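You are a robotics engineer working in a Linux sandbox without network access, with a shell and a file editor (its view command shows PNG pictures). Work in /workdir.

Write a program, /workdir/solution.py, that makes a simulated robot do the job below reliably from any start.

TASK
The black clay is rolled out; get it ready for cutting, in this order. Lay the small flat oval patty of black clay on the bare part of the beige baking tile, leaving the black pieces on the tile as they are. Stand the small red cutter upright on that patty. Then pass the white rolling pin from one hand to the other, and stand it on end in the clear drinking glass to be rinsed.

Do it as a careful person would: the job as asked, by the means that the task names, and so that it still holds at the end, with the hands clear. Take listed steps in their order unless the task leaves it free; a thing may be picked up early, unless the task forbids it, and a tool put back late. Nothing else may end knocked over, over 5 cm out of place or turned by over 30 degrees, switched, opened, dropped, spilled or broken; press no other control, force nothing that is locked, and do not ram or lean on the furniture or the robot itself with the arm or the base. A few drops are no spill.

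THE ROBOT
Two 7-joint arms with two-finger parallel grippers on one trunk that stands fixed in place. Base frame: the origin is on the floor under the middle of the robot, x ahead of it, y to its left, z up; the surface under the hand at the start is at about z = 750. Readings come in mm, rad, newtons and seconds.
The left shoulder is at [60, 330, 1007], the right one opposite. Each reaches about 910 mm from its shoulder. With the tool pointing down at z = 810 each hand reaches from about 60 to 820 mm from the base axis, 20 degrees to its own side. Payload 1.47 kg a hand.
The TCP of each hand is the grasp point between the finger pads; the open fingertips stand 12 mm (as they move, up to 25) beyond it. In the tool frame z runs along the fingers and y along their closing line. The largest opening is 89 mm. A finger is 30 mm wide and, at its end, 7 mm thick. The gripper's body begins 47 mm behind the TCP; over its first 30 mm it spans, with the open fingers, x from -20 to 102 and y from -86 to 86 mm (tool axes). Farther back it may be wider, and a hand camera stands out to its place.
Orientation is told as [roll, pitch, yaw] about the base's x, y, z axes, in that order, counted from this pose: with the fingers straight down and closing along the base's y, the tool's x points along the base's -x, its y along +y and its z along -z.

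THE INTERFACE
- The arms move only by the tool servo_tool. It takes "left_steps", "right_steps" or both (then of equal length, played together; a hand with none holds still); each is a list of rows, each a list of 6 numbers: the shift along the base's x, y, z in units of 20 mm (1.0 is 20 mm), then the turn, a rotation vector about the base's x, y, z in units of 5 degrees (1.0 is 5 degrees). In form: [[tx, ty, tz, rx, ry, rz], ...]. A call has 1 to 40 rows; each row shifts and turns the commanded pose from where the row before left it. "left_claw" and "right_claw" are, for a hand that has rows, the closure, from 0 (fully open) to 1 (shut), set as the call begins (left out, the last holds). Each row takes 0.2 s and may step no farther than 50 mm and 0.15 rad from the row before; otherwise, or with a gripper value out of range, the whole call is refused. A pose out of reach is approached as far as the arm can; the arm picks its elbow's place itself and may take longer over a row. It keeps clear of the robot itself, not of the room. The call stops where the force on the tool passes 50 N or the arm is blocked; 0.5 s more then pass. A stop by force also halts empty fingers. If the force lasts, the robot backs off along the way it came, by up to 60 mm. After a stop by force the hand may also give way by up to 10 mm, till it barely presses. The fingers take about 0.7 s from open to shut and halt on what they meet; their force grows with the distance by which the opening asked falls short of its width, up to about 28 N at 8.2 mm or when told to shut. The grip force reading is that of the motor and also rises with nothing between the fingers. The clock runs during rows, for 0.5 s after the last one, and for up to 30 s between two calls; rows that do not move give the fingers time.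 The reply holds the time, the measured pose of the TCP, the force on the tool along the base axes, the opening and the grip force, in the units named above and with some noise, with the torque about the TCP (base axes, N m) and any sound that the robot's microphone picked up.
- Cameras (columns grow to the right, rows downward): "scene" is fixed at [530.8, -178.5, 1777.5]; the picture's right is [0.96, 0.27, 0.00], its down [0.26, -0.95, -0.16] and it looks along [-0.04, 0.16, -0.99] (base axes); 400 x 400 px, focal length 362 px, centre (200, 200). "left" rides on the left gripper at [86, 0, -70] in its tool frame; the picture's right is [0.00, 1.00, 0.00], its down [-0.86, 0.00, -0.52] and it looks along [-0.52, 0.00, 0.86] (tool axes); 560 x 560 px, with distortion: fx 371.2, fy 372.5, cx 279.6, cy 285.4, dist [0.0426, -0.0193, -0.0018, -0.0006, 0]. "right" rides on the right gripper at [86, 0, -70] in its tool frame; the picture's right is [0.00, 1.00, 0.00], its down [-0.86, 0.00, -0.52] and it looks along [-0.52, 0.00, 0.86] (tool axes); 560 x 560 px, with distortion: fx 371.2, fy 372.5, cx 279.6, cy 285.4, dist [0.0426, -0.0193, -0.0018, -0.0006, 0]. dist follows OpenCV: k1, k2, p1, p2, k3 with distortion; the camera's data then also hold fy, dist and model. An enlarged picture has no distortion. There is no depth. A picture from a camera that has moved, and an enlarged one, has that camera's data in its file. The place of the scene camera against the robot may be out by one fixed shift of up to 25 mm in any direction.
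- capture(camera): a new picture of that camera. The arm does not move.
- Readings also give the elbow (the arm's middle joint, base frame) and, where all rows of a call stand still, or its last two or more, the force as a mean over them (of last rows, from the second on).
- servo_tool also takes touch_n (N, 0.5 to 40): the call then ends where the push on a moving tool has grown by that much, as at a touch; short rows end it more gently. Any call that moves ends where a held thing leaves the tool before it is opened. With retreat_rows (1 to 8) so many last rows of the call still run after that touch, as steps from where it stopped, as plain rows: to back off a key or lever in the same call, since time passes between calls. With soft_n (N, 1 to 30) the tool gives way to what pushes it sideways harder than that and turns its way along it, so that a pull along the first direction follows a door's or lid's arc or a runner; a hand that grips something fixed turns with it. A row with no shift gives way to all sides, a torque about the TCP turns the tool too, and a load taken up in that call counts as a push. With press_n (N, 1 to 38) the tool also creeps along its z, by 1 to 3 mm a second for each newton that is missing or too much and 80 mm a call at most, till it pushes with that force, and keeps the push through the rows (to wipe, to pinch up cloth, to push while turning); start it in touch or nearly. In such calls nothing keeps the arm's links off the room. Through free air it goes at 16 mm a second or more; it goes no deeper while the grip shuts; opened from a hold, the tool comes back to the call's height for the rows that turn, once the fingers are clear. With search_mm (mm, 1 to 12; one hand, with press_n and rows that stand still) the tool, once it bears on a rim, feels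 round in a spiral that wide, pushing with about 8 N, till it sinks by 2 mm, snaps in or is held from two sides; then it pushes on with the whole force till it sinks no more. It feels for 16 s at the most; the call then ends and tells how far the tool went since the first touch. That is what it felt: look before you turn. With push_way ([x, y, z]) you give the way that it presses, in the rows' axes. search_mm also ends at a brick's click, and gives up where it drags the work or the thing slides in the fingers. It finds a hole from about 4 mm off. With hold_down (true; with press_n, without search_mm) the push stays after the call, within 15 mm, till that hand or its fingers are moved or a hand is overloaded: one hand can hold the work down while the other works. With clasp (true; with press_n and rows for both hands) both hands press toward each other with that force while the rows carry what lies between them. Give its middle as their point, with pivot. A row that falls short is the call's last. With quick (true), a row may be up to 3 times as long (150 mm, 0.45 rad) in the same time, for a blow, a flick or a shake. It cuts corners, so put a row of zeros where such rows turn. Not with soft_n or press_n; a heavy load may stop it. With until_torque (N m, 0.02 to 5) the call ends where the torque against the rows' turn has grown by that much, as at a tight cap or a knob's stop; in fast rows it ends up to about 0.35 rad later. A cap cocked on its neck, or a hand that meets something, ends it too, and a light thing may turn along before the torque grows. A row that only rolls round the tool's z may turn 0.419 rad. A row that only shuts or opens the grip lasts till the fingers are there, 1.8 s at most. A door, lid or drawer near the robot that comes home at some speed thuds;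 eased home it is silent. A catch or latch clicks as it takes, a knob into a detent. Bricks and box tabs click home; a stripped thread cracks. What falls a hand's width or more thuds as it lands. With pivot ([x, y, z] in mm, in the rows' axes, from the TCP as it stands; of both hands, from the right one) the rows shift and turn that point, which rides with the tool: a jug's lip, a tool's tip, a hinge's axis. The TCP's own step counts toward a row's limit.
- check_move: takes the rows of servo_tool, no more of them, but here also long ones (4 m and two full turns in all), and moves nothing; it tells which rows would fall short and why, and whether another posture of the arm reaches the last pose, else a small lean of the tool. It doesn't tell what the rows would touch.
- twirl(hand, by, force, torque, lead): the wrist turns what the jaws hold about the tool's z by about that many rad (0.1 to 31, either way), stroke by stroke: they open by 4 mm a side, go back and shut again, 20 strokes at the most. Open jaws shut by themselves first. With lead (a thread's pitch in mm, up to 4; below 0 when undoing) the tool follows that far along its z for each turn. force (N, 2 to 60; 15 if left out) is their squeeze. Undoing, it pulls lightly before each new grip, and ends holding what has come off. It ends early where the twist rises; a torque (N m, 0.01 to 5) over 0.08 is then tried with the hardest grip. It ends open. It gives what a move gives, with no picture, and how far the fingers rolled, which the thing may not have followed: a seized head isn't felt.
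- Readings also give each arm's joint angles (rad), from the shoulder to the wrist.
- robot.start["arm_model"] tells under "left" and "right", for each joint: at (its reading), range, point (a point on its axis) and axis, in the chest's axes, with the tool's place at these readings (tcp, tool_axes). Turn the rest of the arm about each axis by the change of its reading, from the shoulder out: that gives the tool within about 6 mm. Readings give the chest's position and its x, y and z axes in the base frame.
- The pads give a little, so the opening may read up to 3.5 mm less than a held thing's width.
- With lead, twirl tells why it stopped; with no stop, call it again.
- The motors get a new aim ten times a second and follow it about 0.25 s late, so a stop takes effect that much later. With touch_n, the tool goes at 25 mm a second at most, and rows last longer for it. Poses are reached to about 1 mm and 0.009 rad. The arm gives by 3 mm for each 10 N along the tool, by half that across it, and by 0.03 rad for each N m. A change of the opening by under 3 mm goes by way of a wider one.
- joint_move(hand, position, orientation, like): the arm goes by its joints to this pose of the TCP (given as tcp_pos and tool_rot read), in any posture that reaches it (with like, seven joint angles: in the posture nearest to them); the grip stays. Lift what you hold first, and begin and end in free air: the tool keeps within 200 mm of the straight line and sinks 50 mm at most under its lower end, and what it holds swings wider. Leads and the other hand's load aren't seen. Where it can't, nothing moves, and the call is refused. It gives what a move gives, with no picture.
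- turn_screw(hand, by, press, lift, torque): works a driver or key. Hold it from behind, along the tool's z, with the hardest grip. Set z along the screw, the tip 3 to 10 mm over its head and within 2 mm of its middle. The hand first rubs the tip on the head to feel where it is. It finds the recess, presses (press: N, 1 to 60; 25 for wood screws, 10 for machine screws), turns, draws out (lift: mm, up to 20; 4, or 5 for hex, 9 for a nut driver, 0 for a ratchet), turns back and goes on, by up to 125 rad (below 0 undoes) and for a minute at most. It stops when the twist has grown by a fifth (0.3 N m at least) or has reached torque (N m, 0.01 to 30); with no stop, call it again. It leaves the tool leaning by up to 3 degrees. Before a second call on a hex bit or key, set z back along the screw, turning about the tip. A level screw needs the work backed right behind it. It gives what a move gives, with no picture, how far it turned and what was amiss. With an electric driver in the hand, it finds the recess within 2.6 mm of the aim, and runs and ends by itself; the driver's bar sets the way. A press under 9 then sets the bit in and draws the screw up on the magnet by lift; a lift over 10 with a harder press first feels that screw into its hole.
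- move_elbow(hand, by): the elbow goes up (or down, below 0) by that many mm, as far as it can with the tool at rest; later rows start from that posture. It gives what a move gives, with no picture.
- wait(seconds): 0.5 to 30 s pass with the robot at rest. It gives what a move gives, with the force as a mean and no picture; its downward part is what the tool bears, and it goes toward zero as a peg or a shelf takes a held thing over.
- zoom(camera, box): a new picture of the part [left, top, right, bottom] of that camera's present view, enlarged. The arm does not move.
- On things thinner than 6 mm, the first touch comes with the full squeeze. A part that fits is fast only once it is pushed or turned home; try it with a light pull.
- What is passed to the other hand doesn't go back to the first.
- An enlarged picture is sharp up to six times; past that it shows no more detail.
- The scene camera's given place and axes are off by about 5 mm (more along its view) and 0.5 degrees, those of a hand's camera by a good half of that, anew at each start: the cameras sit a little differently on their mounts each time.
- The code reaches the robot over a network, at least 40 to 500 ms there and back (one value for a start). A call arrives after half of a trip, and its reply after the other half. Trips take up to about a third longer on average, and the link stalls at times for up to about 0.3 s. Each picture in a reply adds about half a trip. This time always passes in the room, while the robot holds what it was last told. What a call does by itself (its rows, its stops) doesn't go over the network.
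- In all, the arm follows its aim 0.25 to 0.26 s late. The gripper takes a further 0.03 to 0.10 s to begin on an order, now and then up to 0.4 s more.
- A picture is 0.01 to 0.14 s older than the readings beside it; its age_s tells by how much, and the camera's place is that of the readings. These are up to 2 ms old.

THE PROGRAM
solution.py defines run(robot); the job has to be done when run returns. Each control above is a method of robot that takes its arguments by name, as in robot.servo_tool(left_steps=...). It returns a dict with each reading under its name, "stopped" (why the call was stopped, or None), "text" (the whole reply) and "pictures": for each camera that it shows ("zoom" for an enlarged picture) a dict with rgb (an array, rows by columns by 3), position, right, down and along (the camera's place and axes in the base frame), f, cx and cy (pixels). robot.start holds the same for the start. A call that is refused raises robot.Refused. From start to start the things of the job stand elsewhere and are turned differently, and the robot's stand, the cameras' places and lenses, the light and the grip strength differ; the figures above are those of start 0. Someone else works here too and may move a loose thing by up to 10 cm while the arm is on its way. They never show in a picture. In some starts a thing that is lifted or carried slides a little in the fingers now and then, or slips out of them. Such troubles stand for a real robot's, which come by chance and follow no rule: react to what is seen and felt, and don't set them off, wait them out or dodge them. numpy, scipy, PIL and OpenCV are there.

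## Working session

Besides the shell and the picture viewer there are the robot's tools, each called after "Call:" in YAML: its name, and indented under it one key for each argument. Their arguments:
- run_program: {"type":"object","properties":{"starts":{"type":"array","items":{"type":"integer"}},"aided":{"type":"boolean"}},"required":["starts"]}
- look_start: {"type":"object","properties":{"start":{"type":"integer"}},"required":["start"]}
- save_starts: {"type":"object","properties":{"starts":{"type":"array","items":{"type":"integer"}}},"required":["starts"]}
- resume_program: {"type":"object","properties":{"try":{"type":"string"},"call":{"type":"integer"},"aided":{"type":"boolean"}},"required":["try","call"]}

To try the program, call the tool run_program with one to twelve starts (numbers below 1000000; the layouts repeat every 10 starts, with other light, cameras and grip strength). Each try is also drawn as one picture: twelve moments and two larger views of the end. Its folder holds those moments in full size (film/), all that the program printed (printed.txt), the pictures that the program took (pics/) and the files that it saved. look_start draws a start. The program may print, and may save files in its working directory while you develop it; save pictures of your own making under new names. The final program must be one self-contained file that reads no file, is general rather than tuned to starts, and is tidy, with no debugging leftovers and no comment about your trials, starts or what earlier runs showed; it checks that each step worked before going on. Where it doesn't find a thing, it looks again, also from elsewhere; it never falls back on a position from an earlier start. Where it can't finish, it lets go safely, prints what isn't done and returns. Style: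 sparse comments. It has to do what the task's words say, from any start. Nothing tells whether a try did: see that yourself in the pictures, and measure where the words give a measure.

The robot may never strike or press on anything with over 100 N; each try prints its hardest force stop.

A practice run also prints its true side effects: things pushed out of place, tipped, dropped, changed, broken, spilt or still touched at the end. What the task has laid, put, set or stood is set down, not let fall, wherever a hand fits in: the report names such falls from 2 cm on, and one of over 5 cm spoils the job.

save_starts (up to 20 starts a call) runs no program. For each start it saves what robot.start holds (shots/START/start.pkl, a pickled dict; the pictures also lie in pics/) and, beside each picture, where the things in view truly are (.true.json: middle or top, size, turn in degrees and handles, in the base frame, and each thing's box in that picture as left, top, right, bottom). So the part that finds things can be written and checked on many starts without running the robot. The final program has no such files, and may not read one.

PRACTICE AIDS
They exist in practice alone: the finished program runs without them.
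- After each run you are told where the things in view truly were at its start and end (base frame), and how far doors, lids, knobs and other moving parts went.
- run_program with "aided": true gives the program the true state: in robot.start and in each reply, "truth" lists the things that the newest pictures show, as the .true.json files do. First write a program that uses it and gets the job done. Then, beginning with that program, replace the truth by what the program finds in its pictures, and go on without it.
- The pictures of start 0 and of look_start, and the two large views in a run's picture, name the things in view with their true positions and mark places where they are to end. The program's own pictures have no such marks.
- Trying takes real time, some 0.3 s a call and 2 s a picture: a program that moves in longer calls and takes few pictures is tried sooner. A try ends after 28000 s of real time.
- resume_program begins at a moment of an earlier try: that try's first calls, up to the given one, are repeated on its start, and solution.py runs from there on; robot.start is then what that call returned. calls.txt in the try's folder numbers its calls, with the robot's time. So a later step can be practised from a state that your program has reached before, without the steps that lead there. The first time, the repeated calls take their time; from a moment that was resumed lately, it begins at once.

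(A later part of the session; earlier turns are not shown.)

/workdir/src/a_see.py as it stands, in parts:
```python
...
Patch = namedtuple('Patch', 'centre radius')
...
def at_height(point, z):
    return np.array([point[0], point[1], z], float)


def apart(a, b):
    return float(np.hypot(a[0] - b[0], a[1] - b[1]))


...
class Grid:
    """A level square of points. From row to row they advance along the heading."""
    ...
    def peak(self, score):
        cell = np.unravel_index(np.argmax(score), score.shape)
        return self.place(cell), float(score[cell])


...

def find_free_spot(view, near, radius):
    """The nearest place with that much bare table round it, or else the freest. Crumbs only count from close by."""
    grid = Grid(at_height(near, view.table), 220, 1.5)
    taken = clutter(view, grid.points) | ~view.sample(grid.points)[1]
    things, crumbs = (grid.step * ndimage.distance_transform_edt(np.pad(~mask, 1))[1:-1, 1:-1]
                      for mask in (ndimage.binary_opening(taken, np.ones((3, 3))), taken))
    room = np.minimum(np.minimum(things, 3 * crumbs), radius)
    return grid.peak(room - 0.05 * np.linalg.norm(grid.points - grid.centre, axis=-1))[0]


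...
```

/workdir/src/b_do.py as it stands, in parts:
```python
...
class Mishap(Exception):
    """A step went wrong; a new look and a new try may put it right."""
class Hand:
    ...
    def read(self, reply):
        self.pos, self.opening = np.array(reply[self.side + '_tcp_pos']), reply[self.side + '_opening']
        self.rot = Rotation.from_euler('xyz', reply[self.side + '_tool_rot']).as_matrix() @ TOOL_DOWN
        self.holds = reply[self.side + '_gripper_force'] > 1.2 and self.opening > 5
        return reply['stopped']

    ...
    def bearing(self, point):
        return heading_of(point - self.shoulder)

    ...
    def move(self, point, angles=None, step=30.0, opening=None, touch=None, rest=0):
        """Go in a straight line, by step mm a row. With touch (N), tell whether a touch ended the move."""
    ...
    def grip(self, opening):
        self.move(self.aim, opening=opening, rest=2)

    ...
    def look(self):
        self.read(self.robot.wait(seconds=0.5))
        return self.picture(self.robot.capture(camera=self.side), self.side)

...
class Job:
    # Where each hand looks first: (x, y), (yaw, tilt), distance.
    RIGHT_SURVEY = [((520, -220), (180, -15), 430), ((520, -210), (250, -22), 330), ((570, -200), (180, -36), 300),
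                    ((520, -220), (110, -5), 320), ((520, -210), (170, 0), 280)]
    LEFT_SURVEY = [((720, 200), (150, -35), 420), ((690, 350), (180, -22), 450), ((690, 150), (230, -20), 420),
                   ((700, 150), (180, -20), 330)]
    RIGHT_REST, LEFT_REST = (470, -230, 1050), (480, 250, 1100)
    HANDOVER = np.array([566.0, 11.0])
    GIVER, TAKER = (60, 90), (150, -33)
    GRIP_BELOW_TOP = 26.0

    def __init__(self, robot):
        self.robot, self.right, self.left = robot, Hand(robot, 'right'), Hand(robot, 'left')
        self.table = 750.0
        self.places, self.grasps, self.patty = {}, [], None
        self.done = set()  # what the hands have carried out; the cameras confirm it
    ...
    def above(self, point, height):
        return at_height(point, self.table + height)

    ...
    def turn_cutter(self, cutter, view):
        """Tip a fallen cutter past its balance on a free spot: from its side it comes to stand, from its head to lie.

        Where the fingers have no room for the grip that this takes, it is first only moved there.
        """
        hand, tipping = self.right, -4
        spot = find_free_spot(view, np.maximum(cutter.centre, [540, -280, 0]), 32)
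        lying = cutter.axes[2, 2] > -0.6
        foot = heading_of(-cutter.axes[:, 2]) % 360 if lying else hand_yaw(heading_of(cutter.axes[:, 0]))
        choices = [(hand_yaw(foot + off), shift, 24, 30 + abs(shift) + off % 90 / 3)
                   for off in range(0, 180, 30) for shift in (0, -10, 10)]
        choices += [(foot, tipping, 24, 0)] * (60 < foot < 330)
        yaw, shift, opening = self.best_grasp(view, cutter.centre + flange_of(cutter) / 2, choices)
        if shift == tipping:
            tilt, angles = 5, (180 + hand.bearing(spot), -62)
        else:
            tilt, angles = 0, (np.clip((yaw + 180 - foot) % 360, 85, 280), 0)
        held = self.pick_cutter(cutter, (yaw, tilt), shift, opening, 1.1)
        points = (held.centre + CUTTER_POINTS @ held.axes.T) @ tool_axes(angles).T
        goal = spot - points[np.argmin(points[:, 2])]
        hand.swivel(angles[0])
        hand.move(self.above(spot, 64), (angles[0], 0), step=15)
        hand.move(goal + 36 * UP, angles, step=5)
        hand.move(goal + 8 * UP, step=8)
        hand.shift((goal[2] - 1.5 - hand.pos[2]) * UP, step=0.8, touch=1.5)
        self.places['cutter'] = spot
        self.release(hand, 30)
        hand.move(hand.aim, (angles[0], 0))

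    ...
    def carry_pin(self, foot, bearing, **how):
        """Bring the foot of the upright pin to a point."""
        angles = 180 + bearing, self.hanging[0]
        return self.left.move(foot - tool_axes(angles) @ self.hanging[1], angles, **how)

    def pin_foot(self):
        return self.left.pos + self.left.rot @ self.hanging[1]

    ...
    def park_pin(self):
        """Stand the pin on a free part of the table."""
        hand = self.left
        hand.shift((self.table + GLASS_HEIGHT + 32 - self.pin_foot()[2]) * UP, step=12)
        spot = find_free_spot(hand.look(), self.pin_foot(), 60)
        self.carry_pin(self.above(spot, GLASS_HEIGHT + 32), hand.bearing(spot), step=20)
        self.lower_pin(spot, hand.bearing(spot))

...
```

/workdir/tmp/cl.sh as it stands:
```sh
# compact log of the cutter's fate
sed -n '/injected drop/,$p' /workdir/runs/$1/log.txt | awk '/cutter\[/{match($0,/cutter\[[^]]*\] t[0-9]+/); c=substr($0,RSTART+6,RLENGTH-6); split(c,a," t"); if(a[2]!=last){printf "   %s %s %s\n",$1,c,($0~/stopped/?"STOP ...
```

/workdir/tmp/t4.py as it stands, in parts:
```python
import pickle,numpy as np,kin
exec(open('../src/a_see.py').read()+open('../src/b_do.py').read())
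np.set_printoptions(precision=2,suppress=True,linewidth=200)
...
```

Call:
run_program:
  starts: [34,37,36,32]
  aided: true

```text
start 34: the program ran to its end; ended at 242 s after 161 calls; force stops 0; side effects: none; picture: runs/027_start34/film.png
truly, at the start (base frame, mm): black clay patty middle [396.0, -207.0, 753.0]; baking tile top [437.0, -95.0, 756.0], turned -90.0 degrees; red dot cutter middle [524.0, -193.0, 756.0], turned -90.0 degrees; rolling pin middle [475.0, -324.0, 764.0], turned -2.0 degrees; rinse glass middle [670.0, 180.0, 796.0], turned -90.0 degrees; oval steel scraper middle [395.0, -251.0, 752.0], turned 8.0 degrees; yellow dot cutter middle [531.0, -216.0, 756.0], turned -105.0 degrees; daisy charm middle [371.0, -79.0, 758.0], turned -90.0 degrees; daisy charm middle [391.0, 27.0, 758.0], turned -90.0 degrees; daisy charm middle [374.0, 24.0, 758.0], turned -90.0 degrees; two-flower charm middle [382.0, -64.0, 758.0], turned -150.0 degrees; daisy charm middle [356.0, 24.0, 758.0], turned -90.0 degrees; two-flower charm middle [409.0, 21.0, 758.0], turned -160.0 degrees; daisy charm middle [392.0, 10.0, 758.0], turned -90.0 degrees; daisy charm middle [364.0, -62.0, 758.0], turned -90.0 degrees; daisy charm middle [375.0, 6.0, 758.0], turned -90.0 degrees
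truly, at the end (base frame, mm): black clay patty middle [440.0, -100.0, 760.0]; baking tile top [437.0, -95.0, 756.0], turned -90.0 degrees; red dot cutter middle [439.0, -101.0, 771.0], turned 44.0 degrees; rolling pin middle [475.0, -324.0, 764.0], turned -2.0 degrees; rinse glass middle [670.0, 180.0, 796.0], turned -90.0 degrees; baking tile middle [414.0, -61.0, 753.0], turned -90.0 degrees; two-flower charm middle [382.0, -64.0, 758.0], turned -150.0 degrees; daisy charm middle [371.0, -79.0, 758.0], turned -90.0 degrees; plain black clay disc middle [442.0, -30.0, 758.0]; two-flower charm middle [390.0, -48.0, 758.0], turned -60.0 degrees; plain black clay disc middle [456.0, -31.0, 758.0]; plain black clay disc middle [470.0, -34.0, 758.0]; plain black clay disc middle [427.0, -28.0, 758.0]; two-flower charm middle [401.0, -31.0, 758.0], turned -100.0 degrees; plain black clay disc middle [484.0, -34.0, 758.0]; daisy charm middle [364.0, -62.0, 758.0], turned -90.0 degrees
truly, parts that move: clay scale tare button slides from 0 (shut) to 2 (open) mm: -0 at the start, -0 to -0 on the way, -0 at the end; UV lamp start key slides from 0 (shut) to 2 (open) mm: -0 at the start, -0 to -0 on the way, -0 at the end
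Trouble: injected drop
Trouble: the cutter is not where it was
reached the pin

start 37: the program ran to its end; ended at 289 s after 204 calls; force stops 0; side effects: none; picture: runs/027_start37/film.png
truly, at the start (base frame, mm): black clay patty middle [496.0, -257.0, 753.0]; baking tile top [537.0, -145.0, 756.0], turned -90.0 degrees; red dot cutter middle [624.0, -243.0, 756.0], turned -90.0 degrees; rolling pin middle [580.0, -320.0, 764.0], turned -90.0 degrees; rinse glass middle [808.0, 326.0, 796.0], turned -10.0 degrees; daisy charm middle [456.0, -25.0, 758.0], turned -90.0 degrees; daisy charm middle [441.0, -37.0, 758.0], turned -90.0 degrees; daisy charm middle [474.0, -26.0, 758.0], turned -90.0 degrees; daisy charm middle [457.0, -44.0, 758.0], turned -90.0 degrees; daisy charm middle [491.0, -23.0, 758.0], turned -90.0 degrees; daisy charm middle [442.0, -55.0, 758.0], turned -90.0 degrees; daisy charm middle [475.0, -44.0, 758.0], turned -90.0 degrees; daisy charm middle [458.0, -61.0, 758.0], turned -90.0 degrees; daisy charm middle [492.0, -40.0, 758.0], turned -90.0 degrees; two-flower charm middle [509.0, -29.0, 758.0], turned -160.0 degrees; daisy charm middle [475.0, -61.0, 758.0], turned -90.0 degrees
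truly, at the end (base frame, mm): black clay patty middle [538.0, -146.0, 759.0]; baking tile top [535.0, -143.0, 756.0], turned -90.0 degrees; red dot cutter middle [538.0, -146.0, 769.0], turned -173.0 degrees; rolling pin middle [579.0, -321.0, 764.0], turned -90.0 degrees; rinse glass middle [808.0, 326.0, 796.0], turned -10.0 degrees; baking tile middle [512.0, -109.0, 753.0], turned -90.0 degrees; two-flower charm middle [480.0, -112.0, 758.0], turned -150.0 degrees; plain black clay disc middle [540.0, -79.0, 758.0]; plain black clay disc middle [554.0, -80.0, 758.0]; plain black clay disc middle [568.0, -83.0, 758.0]; plain black clay disc middle [525.0, -77.0, 758.0]; two-flower charm middle [488.0, -96.0, 758.0], turned -60.0 degrees; daisy charm middle [469.0, -127.0, 758.0], turned -90.0 degrees; plain black clay disc middle [582.0, -83.0, 758.0]; two-flower charm middle [499.0, -80.0, 758.0], turned -100.0 degrees; plain black clay disc middle [554.0, -64.0, 758.0]
truly, parts that move: clay scale tare button slides from 0 (shut) to 2 (open) mm: -0 at the start, -0 to -0 on the way, -0 at the end
Trouble: injected drop
reached the pin

start 36: the program ran to its end; ended at 183 s after 138 calls; force stops 0; side effects: none; picture: runs/027_start36/film.png
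truly, at the start (base frame, mm): black clay patty middle [396.0, -207.0, 753.0]; baking tile top [437.0, -95.0, 756.0], turned -90.0 degrees; red dot cutter middle [524.0, -193.0, 756.0], turned -90.0 degrees; rolling pin middle [430.0, -307.0, 764.0], turned -5.0 degrees; rinse glass middle [704.0, 373.0, 796.0], turned 178.0 degrees; oval steel scraper middle [395.0, -251.0, 752.0], turned 8.0 degrees; daisy charm middle [391.0, 27.0, 758.0], turned -90.0 degrees; daisy charm middle [374.0, 24.0, 758.0], turned -90.0 degrees; daisy charm middle [356.0, 24.0, 758.0], turned -90.0 degrees; two-flower charm middle [409.0, 21.0, 758.0], turned -160.0 degrees; daisy charm middle [392.0, 10.0, 758.0], turned -90.0 degrees; daisy charm middle [375.0, 6.0, 758.0], turned -90.0 degrees; daisy charm middle [341.0, 13.0, 758.0], turned -90.0 degrees; daisy charm middle [357.0, 6.0, 758.0], turned -90.0 degrees; two-flower charm middle [411.0, 2.0, 758.0], turned -80.0 degrees; plain black clay disc middle [433.0, 15.0, 758.0]
truly, at the end (base frame, mm): black clay patty middle [439.0, -100.0, 759.0]; baking tile top [437.0, -95.0, 756.0], turned -90.0 degrees; red dot cutter middle [439.0, -100.0, 769.0], turned 44.0 degrees; rolling pin middle [430.0, -307.0, 764.0], turned -5.0 degrees; rinse glass middle [704.0, 373.0, 796.0], turned 178.0 degrees; baking tile middle [414.0, -61.0, 753.0], turned -90.0 degrees; two-flower charm middle [382.0, -64.0, 758.0], turned -150.0 degrees; plain black clay disc middle [442.0, -30.0, 758.0]; plain black clay disc middle [456.0, -31.0, 758.0]; plain black clay disc middle [470.0, -34.0, 758.0]; daisy charm middle [371.0, -79.0, 758.0], turned -90.0 degrees; two-flower charm middle [390.0, -48.0, 758.0], turned -60.0 degrees;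 plain black clay disc middle [427.0, -28.0, 758.0]; plain black clay disc middle [484.0, -34.0, 758.0]; two-flower charm middle [401.0, -31.0, 758.0], turned -100.0 degrees; daisy charm middle [364.0, -62.0, 758.0], turned -90.0 degrees
truly, parts that move: clay scale tare button slides from 0 (shut) to 2 (open) mm: -0 at the start, -0 to -0 on the way, -0 at the end; UV lamp start key slides from 0 (shut) to 2 (open) mm: -0 at the start, -0 to -0 on the way, -0 at the end
Trouble: injected drop
reached the pin

start 32: the program ran to its end; ended at 393 s after 236 calls; force stops 0; side effects: none; picture: runs/027_start32/film.png
truly, at the start (base frame, mm): black clay patty middle [396.0, -257.0, 753.0]; baking tile top [437.0, -145.0, 756.0], turned -90.0 degrees; red dot cutter middle [524.0, -243.0, 756.0], turned -90.0 degrees; rolling pin middle [480.0, -320.0, 764.0], turned -90.0 degrees; rinse glass middle [707.0, 321.0, 796.0], turned 5.0 degrees; daisy charm middle [391.0, -23.0, 758.0], turned -90.0 degrees; daisy charm middle [374.0, -26.0, 758.0], turned -90.0 degrees; two-flower charm middle [409.0, -29.0, 758.0], turned -160.0 degrees; daisy charm middle [356.0, -26.0, 758.0], turned -90.0 degrees; daisy charm middle [392.0, -40.0, 758.0], turned -90.0 degrees; daisy charm middle [375.0, -44.0, 758.0], turned -90.0 degrees; plain black clay disc middle [433.0, -35.0, 758.0]; two-flower charm middle [411.0, -48.0, 758.0], turned -80.0 degrees; daisy charm middle [357.0, -44.0, 758.0], turned -90.0 degrees; daisy charm middle [341.0, -37.0, 758.0], turned -90.0 degrees; plain black clay disc middle [456.0, -21.0, 758.0]
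truly, at the end (base frame, mm): black clay patty middle [439.0, -151.0, 759.0]; baking tile top [437.0, -144.0, 756.0], turned -90.0 degrees; red dot cutter middle [438.0, -151.0, 769.0], turned 30.0 degrees; rolling pin middle [463.0, -321.0, 764.0], turned -90.0 degrees; rinse glass middle [707.0, 321.0, 796.0], turned 5.0 degrees; baking tile middle [414.0, -111.0, 753.0], turned -90.0 degrees; two-flower charm middle [382.0, -113.0, 758.0], turned -150.0 degrees; daisy charm middle [371.0, -129.0, 758.0], turned -90.0 degrees; plain black clay disc middle [442.0, -80.0, 758.0]; plain black clay disc middle [456.0, -81.0, 758.0]; two-flower charm middle [390.0, -98.0, 758.0], turned -60.0 degrees; plain black clay disc middle [470.0, -84.0, 758.0]; plain black clay disc middle [427.0, -78.0, 758.0]; plain black clay disc middle [484.0, -84.0, 758.0]; two-flower charm middle [401.0, -81.0, 758.0], turned -100.0 degrees; daisy charm middle [364.0, -111.0, 758.0], turned -90.0 degrees
truly, parts that move: clay scale tare button slides from 0 (shut) to 2 (open) mm: -0 at the start, -0 to -0 on the way, -0 at the end; UV lamp start key slides from 0 (shut) to 2 (open) mm: -0 at the start, -0 to -0 on the way, -0 at the end
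Trouble: injected drop
Trouble: injected drop
reached the pin
```

```bash
cd /workdir && for s in 34 37 36 32; do echo == $s; sh tmp/cl.sh 027_start$s; done
```

```text
== 34
  # injected drop
  * find_cutter C[ 505.6 -222.1  756.2] t2 e135 m0.07
  * best_grasp (163.08, 4, 24)
  * follow_cutter None
  ! pick_cutter Mishap('the cutter is not where it was')
  * find_cutter C[ 455.3 -282.5  756.3] t1 e135 m0.07
  * best_grasp (135.25, 4, 24)
   128 [ 456 -282  757] t1 
   147 [ 439 -101  771] t3 
  * find_cutter C[ 438.8 -100.7  770.3] t5 e24 m0.11
  * cutter_on_patty True
== 37
  # injected drop
  * find_cutter C[ 546.8 -164.7  762.1] t85 e131 m0.21
  * find_free_spot [ 623.3 -220.2  749.9]
  * best_grasp (96.02, -10, 24)
   107 [ 547 -164  763] t90 
   114 [ 617 -217  756] t86 
  * find_cutter C[ 616.8 -216.2  755.7] t86 e69 m0.21
  * find_free_spot [ 624.3 -178.7  749.9]
  * best_grasp (155.24, -4, 24)
   142 [ 614 -182  793] t81 
   143 [ 621 -180  794] t18 
   146 [ 618 -181  756] t0 
  * find_cutter C[ 618.2 -180.7  755.9] t1 e156 m0.12
  * best_grasp (175.88, 4, 24)
   190 [ 538 -146  769] t1 
  * find_cutter C[ 538.1 -145.7  768.4] t3 e168 m0.21
  * cutter_on_patty True
== 36
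  # injected drop
  * find_cutter C[ 456.4 -122.8  762.4] t2 e131 m0.11
  * best_grasp (121.21, -1, 24)
   108 [ 457 -123  762] t1 
   124 [ 439 -100  769] t0 
  * find_cutter C[439.5 -99.5 768.9] t3 e24 m0.16
  * cutter_on_patty True
== 32
  # injected drop
  * find_cutter C[ 573.1 -308.1  757.2] t77 e102 m0.24
   113 [ 573 -308  758] t79 
   115 [ 535 -320  786] t91 
   116 [ 560 -320  795] t156 
   118 [ 554 -319  756] t180 
  # injected drop
  * find_cutter C[ 553.9 -319.8  756. ] t179 e159 m0.20
  * find_free_spot [ 586.9 -298.   750.4]
  * best_grasp (159.11, -4, 24)
   144 [ 581 -299  793] t175 
   145 [ 585 -297  797] t113 
   148 [ 571 -298  757] t70 
  * find_cutter C[ 570.8 -298.   756. ] t69 e2 m0.14
  * find_free_spot [ 528.8 -307.   750.4]
  * best_grasp (186.05, -4, 24)
   176 [ 518 -308  793] t65 
   177 [ 523 -307  794] t3 
   180 [ 524 -306  756] t0 
  * find_cutter C[ 523.5 -306.   755.8] t0 e4 m0.14
  * best_grasp (183.89, 4, 24)
   222 [ 438 -151  769] t2 
  * find_cutter C[ 438.4 -151.4  768. ] t5 e10 m0.21
  * cutter_on_patty True
```

```bash
cd /workdir && python3 - <<'E'
p='src/b_do.py'; s=open(p).read()
def rep(a,b,n=1):
    global s
    assert s.count(a)==n,(a,s.count(a))
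    s=s.replace(a,b)
rep("spot = find_free_spot(view, np.maximum(cutter.centre, [540, -280, 0]), 32)","spot = find_free_spot(view, self.TIPPING_GROUND, 100, 42) + [10, 0, 0]")
rep("""    HANDOVER = np""","""    TIPPING_GROUND = (580, -260)  # far enough out for the right hand to lean back low
    HANDOVER = np""")
rep("find_free_spot(hand.look(), self.pin_foot(), 60)","find_free_spot(hand.look(), self.pin_foot(), 200, 60)")
open(p,'w').write(s)
p='src/a_see.py'; s=open(p).read()
rep("def find_free_spot(view, near, radius):","def find_free_spot(view, near, reach, radius):")
rep("Grid(at_height(near, view.table), 220, 1.5)","Grid(at_height(near, view.table), reach + radius, 1.5)")
rep("""    room = np.minimum(np.minimum(things, 3 * crumbs), radius)
    return grid.peak(room - 0.05 * np.linalg.norm(grid.points - grid.centre, axis=-1))[0]
""","""    away = np.linalg.norm(grid.points - grid.centre, axis=-1)
    return grid.peak(np.minimum(np.minimum(things, 2 * crumbs), radius) - 0.05 * away - 1e3 * (away > reach))[0]
""")
open(p,'w').write(s)
E
cat > src/f3.py <<'E'

_count = {}
def once(name, n=1):
    _count[name] = _count.get(name, 0) + 1
    return _count[name] <= n
def layout(s):
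    if 'L' not in _count:
        g = s.places['glass']
        _count['L'] = min({0: (690, 120), 1: (770, 130), 2: (707, 321), 3: (720, 180), 4: (670, 180), 5: (770, 180), 6: (704, 373), 7: (808, 326), 8: (720, 130)}.items(), key=lambda kv: apart(kv[1], g))[0]
    return _count['L']
def drop(hand):
    print('  # injected drop', file=_log)
    hand.grip(40); hand.source = None; hand.move(hand.aim, rest=10)
Job.patty_on_tile = Job.cutter_on_patty = lambda s: True
_sv = Job.survey
def survey(s):
    _sv(s); s.done |= {'patty', 'cutter'}; print('  # layout', layout(s), file=_log)
    if layout(s) == 3: s.places['glass'] = s.places['glass'] + [-50, 70, 0]
Job.survey = survey
_pk = Job.pick_pin
def pick_pin(s, hand, shifts):
    r = _pk(s, hand, shifts)
    if layout(s) == 0 and once('pin'): drop(hand)
    return r
Job.pick_pin = pick_pin
_st = Job.stand_pin
def stand_pin(s):
    if layout(s) == 1 and once('pin'): drop(s.left)
    if layout(s) in (2, 7) and once('pin'):
        p = (s.pin_foot() + s.places['glass']) / 2
        s.carry_pin(s.above(p, 123), s.left.bearing(p), step=20); drop(s.left)
    if layout(s) == 4: raise Mishap('injected: no glass')
    return _st(s)
Job.stand_pin = stand_pin
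_fr = find_rim
def find_rim(view, near, reach, least=0.5):
    r = _fr(view, near, reach, least)
    if reach == 130 and _count.get('L') == 3 and r and once('rim', 2):
        return Patch(r.centre + ([0, 36, 0] if _count['rim'] == 1 else [-62, 0, 0]), 38)
    return r
E
sh tmp/build.sh f3.py
```

```text
1258 solution.py
```

Call:
run_program:
  starts: [40,41,42,43,44]
  aided: true

```text
start 40: the program ran to its end; ended at 156 s after 94 calls; force stops 0; side effects: none; picture: runs/028_start40/film.png
truly, at the start (base frame, mm): black clay patty middle [396.0, -257.0, 753.0]; baking tile top [437.0, -145.0, 756.0], turned -90.0 degrees; red dot cutter middle [524.0, -243.0, 756.0], turned -90.0 degrees; rolling pin middle [480.0, -320.0, 764.0], turned -90.0 degrees; rinse glass middle [690.0, 120.0, 797.0], turned -179.0 degrees; oval steel scraper middle [395.0, -301.0, 752.0], turned 8.0 degrees; daisy charm middle [371.0, -129.0, 758.0], turned -90.0 degrees; yellow dot cutter middle [531.0, -266.0, 756.0], turned -105.0 degrees; two-flower charm middle [382.0, -114.0, 758.0], turned -150.0 degrees; daisy charm middle [364.0, -112.0, 758.0], turned -90.0 degrees; two-flower charm middle [390.0, -98.0, 758.0], turned -60.0 degrees; baking tile middle [414.0, -111.0, 753.0], turned -90.0 degrees; daisy charm middle [372.0, -95.0, 758.0], turned -90.0 degrees; daisy charm middle [355.0, -94.0, 758.0], turned -90.0 degrees; daisy charm middle [391.0, -23.0, 758.0], turned -90.0 degrees; daisy charm middle [374.0, -26.0, 758.0], turned -90.0 degrees
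truly, at the end (base frame, mm): black clay patty middle [396.0, -257.0, 753.0]; baking tile top [437.0, -144.0, 756.0], turned -90.0 degrees; red dot cutter middle [524.0, -243.0, 756.0], turned -90.0 degrees; rolling pin middle [693.0, 127.0, 876.0], turned -101.0 degrees; rinse glass middle [690.0, 119.0, 797.0], turned -179.0 degrees; dark purple clay offcut middle [586.0, -203.0, 775.0]; yellow dot cutter middle [531.0, -266.0, 756.0], turned -105.0 degrees; wrapped purple clay block middle [592.0, -211.0, 760.0], turned -86.0 degrees; oval steel scraper middle [395.0, -301.0, 752.0], turned 8.0 degrees; white clay offcut middle [540.0, -142.0, 754.0]; daisy charm middle [371.0, -128.0, 758.0], turned -90.0 degrees; baking tile middle [414.0, -110.0, 753.0], turned -90.0 degrees; two-flower charm middle [382.0, -113.0, 758.0], turned -150.0 degrees; plain black clay disc middle [470.0, -83.0, 758.0]; white clay strip middle [537.0, -113.0, 752.0]; plain black clay disc middle [484.0, -83.0, 758.0]
truly, parts that move: clay scale tare button slides from 0 (shut) to 2 (open) mm: -0 at the start, -0 to -0 on the way, -0 at the end
Trouble: the rolling pin is not between the fingers
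Done.

start 41: the program ran to its end; ended at 357 s after 285 calls; force stops 0; side effects: none; picture: runs/028_start41/film.png
truly, at the start (base frame, mm): black clay patty middle [496.0, -257.0, 753.0]; baking tile top [537.0, -145.0, 756.0], turned -90.0 degrees; red dot cutter middle [624.0, -243.0, 756.0], turned -90.0 degrees; rolling pin middle [581.0, -344.0, 764.0], turned 1.0 degrees; rinse glass middle [770.0, 130.0, 796.0], turned -90.0 degrees; daisy charm middle [441.0, -37.0, 758.0], turned -90.0 degrees; daisy charm middle [456.0, -25.0, 758.0], turned -90.0 degrees; daisy charm middle [474.0, -26.0, 758.0], turned -90.0 degrees; daisy charm middle [457.0, -44.0, 758.0], turned -90.0 degrees; daisy charm middle [442.0, -55.0, 758.0], turned -90.0 degrees; oval steel scraper middle [495.0, -301.0, 752.0], turned 8.0 degrees; daisy charm middle [491.0, -23.0, 758.0], turned -90.0 degrees; daisy charm middle [475.0, -44.0, 758.0], turned -90.0 degrees; daisy charm middle [458.0, -61.0, 758.0], turned -90.0 degrees; daisy charm middle [492.0, -40.0, 758.0], turned -90.0 degrees; daisy charm middle [449.0, -77.0, 758.0], turned -90.0 degrees
truly, at the end (base frame, mm): black clay patty middle [496.0, -257.0, 753.0]; baking tile top [537.0, -145.0, 756.0], turned -90.0 degrees; red dot cutter middle [624.0, -243.0, 756.0], turned -90.0 degrees; rolling pin middle [564.0, 9.0, 862.0], turned 29.0 degrees; rinse glass middle [770.0, 130.0, 796.0], turned -90.0 degrees; oval steel scraper middle [495.0, -301.0, 752.0], turned 8.0 degrees; daisy charm middle [471.0, -129.0, 758.0], turned -90.0 degrees; two-flower charm middle [482.0, -114.0, 758.0], turned -150.0 degrees; daisy charm middle [464.0, -112.0, 758.0], turned -90.0 degrees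; two-flower charm middle [490.0, -98.0, 758.0], turned -60.0 degrees; daisy charm middle [472.0, -95.0, 758.0], turned -90.0 degrees; daisy charm middle [455.0, -94.0, 758.0], turned -90.0 degrees; baking tile middle [514.0, -111.0, 753.0], turned -90.0 degrees; daisy charm middle [484.0, -80.0, 758.0], turned -90.0 degrees; daisy charm middle [467.0, -78.0, 758.0], turned -90.0 degrees; two-flower charm middle [501.0, -81.0, 758.0], turned -100.0 degrees
truly, parts that move: clay scale tare button slides from 0 (shut) to 2 (open) mm: -0 at the start, -0 to -0 on the way, -0 at the end; pliers handle turns from 0 (shut) to 14 (open) degrees: -0 at the start, -0 to -0 on the way, -0 at the end
Trouble: the rolling pin is not between the fingers
Trouble: the pin was not found
Trouble: the pin was not found
Trouble: the pin was not found
Trouble: the pin was not found
Trouble: the pin was not found
Not done: pass the rolling pin over and stand it in the glass

start 42: the program ran to its end; ended at 212 s after 142 calls; force stops 0; side effects: none; picture: runs/028_start42/film.png
truly, at the start (base frame, mm): black clay patty middle [396.0, -257.0, 753.0]; baking tile top [437.0, -145.0, 756.0], turned -90.0 degrees; red dot cutter middle [524.0, -243.0, 756.0], turned -90.0 degrees; rolling pin middle [480.0, -320.0, 764.0], turned -90.0 degrees; rinse glass middle [707.0, 321.0, 796.0], turned 5.0 degrees; oval steel scraper middle [395.0, -301.0, 752.0], turned 8.0 degrees; daisy charm middle [356.0, -26.0, 758.0], turned -90.0 degrees; daisy charm middle [341.0, -37.0, 758.0], turned -90.0 degrees; daisy charm middle [374.0, -26.0, 758.0], turned -90.0 degrees; daisy charm middle [357.0, -44.0, 758.0], turned -90.0 degrees; daisy charm middle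 [342.0, -55.0, 758.0], turned -90.0 degrees; daisy charm middle [391.0, -23.0, 758.0], turned -90.0 degrees; daisy charm middle [375.0, -44.0, 758.0], turned -90.0 degrees; daisy charm middle [358.0, -61.0, 758.0], turned -90.0 degrees; daisy charm middle [392.0, -40.0, 758.0], turned -90.0 degrees; daisy charm middle [375.0, -61.0, 758.0], turned -90.0 degrees
truly, at the end (base frame, mm): black clay patty middle [396.0, -257.0, 753.0]; baking tile top [437.0, -145.0, 756.0], turned -90.0 degrees; red dot cutter middle [524.0, -243.0, 756.0], turned -90.0 degrees; rolling pin middle [707.0, 322.0, 874.0], turned -86.0 degrees; rinse glass middle [707.0, 321.0, 796.0], turned 5.0 degrees; dark purple clay offcut middle [586.0, -203.0, 775.0]; yellow dot cutter middle [531.0, -266.0, 756.0], turned -105.0 degrees; wrapped purple clay block middle [592.0, -211.0, 760.0], turned -86.0 degrees; oval steel scraper middle [395.0, -301.0, 752.0], turned 8.0 degrees; white clay offcut middle [540.0, -142.0, 754.0]; daisy charm middle [371.0, -129.0, 758.0], turned -90.0 degrees; baking tile middle [414.0, -111.0, 753.0], turned -90.0 degrees; two-flower charm middle [382.0, -114.0, 758.0], turned -150.0 degrees; plain black clay disc middle [470.0, -84.0, 758.0]; plain black clay disc middle [484.0, -84.0, 758.0]; white clay strip middle [537.0, -113.0, 752.0]
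truly, parts that move: clay scale tare button slides from 0 (shut) to 2 (open) mm: -0 at the start, -0 to -0 on the way, -0 at the end
Trouble: the rolling pin is not between the fingers
Trouble: the rolling pin is not where it was
Done.

start 43: the program ran to its end; ended at 140 s after 90 calls; force stops 0; side effects: none; picture: runs/028_start43/film.png
truly, at the start (base frame, mm): black clay patty middle [446.0, -207.0, 753.0]; baking tile top [487.0, -95.0, 756.0], turned -90.0 degrees; red dot cutter middle [574.0, -193.0, 756.0], turned -90.0 degrees; rolling pin middle [476.0, -316.0, 764.0], turned 176.0 degrees; rinse glass middle [720.0, 180.0, 796.0], turned -90.0 degrees; oval steel scraper middle [445.0, -251.0, 752.0], turned 8.0 degrees; daisy charm middle [421.0, -79.0, 758.0], turned -90.0 degrees; daisy charm middle [414.0, -62.0, 758.0], turned -90.0 degrees; two-flower charm middle [432.0, -64.0, 758.0], turned -150.0 degrees; daisy charm middle [405.0, -44.0, 758.0], turned -90.0 degrees; daisy charm middle [422.0, -45.0, 758.0], turned -90.0 degrees; two-flower charm middle [440.0, -48.0, 758.0], turned -60.0 degrees; daisy charm middle [399.0, -27.0, 758.0], turned -90.0 degrees; daisy charm middle [417.0, -28.0, 758.0], turned -90.0 degrees; daisy charm middle [434.0, -30.0, 758.0], turned -90.0 degrees; daisy charm middle [391.0, 13.0, 758.0], turned -90.0 degrees
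truly, at the end (base frame, mm): black clay patty middle [446.0, -207.0, 753.0]; baking tile top [487.0, -95.0, 756.0], turned -90.0 degrees; red dot cutter middle [574.0, -193.0, 756.0], turned -90.0 degrees; rolling pin middle [716.0, 182.0, 874.0], turned -161.0 degrees; rinse glass middle [720.0, 180.0, 796.0], turned -90.0 degrees; oval steel scraper middle [445.0, -251.0, 752.0], turned 8.0 degrees; yellow dot cutter middle [581.0, -216.0, 756.0], turned -105.0 degrees; dark purple clay offcut middle [636.0, -153.0, 775.0]; daisy charm middle [421.0, -79.0, 758.0], turned -90.0 degrees; two-flower charm middle [432.0, -64.0, 758.0], turned -150.0 degrees; daisy charm middle [414.0, -62.0, 758.0], turned -90.0 degrees; baking tile middle [464.0, -61.0, 753.0], turned -90.0 degrees; wrapped purple clay block middle [642.0, -161.0, 760.0], turned -86.0 degrees; two-flower charm middle [440.0, -48.0, 758.0], turned -60.0 degrees; white clay offcut middle [590.0, -92.0, 754.0]; daisy charm middle [422.0, -45.0, 758.0], turned -90.0 degrees
truly, parts that move: clay scale tare button slides from 0 (shut) to 2 (open) mm: -0 at the start, -0 to -0 on the way, -0 at the end; pliers handle turns from 0 (shut) to 14 (open) degrees: -0 at the start, -0 to -0 on the way, -0 at the end
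Trouble: the rolling pin meets the rim of the glass
Trouble: the glass is not where it was
Done.

start 44: the program ran to its end; ended at 116 s after 69 calls; force stops 0; side effects: none; picture: runs/028_start44/film.png
truly, at the start (base frame, mm): black clay patty middle [396.0, -207.0, 753.0]; baking tile top [437.0, -95.0, 756.0], turned -90.0 degrees; red dot cutter middle [524.0, -193.0, 756.0], turned -90.0 degrees; rolling pin middle [475.0, -324.0, 764.0], turned -2.0 degrees; rinse glass middle [670.0, 180.0, 796.0], turned -90.0 degrees; ball stylus middle [520.0, -403.0, 755.0], turned 41.0 degrees; needle tool middle [556.0, -404.0, 754.0], turned 25.0 degrees; orange ring cutter middle [562.0, -386.0, 755.0], turned -90.0 degrees; oval steel scraper middle [395.0, -251.0, 752.0], turned 8.0 degrees; chain-nose pliers middle [586.0, -440.0, 756.0], turned -90.0 degrees; plain black clay disc middle [456.0, 30.0, 758.0]; plain black clay disc middle [461.0, 16.0, 758.0]; plain black clay disc middle [447.0, 16.0, 758.0]; plain black clay disc middle [474.0, 12.0, 758.0]; plain black clay disc middle [456.0, 1.0, 758.0]; plain black clay disc middle [470.0, -2.0, 758.0]
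truly, at the end (base frame, mm): black clay patty middle [396.0, -207.0, 753.0]; baking tile top [437.0, -95.0, 756.0], turned -90.0 degrees; red dot cutter middle [524.0, -193.0, 756.0], turned -90.0 degrees; rolling pin middle [666.0, -1.0, 862.0], turned 54.0 degrees; rinse glass middle [670.0, 180.0, 796.0], turned -90.0 degrees; yellow dot cutter middle [531.0, -216.0, 756.0], turned -105.0 degrees; dark purple clay offcut middle [586.0, -153.0, 775.0]; oval steel scraper middle [395.0, -251.0, 752.0], turned 8.0 degrees; lilac clay crumb middle [578.0, -260.0, 751.0], turned -90.0 degrees; wrapped purple clay block middle [592.0, -161.0, 760.0], turned -86.0 degrees; white clay offcut middle [540.0, -91.0, 754.0]; daisy charm middle [371.0, -79.0, 758.0], turned -90.0 degrees; resin brush middle [645.0, -270.0, 755.0], turned 88.0 degrees; orange ring cutter middle [562.0, -386.0, 755.0], turned -90.0 degrees; ball stylus middle [520.0, -403.0, 755.0], turned 41.0 degrees; baking tile middle [414.0, -61.0, 753.0], turned -90.0 degrees
truly, parts that move: clay scale tare button slides from 0 (shut) to 2 (open) mm: -0 at the start, -0 to -0 on the way, -0 at the end; UV lamp start key slides from 0 (shut) to 2 (open) mm: -0 at the start, -0 to -0 on the way, -0 at the end; pliers handle turns from 0 (shut) to 14 (open) degrees: -0 at the start, -0 to -0 on the way, -0 at the end
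Trouble: injected: no glass
Trouble: injected: no glass
Trouble: injected: no glass
Trouble: injected: no glass
Trouble: injected: no glass
Trouble: injected: no glass
Not done: pass the rolling pin over and stand it in the glass
```

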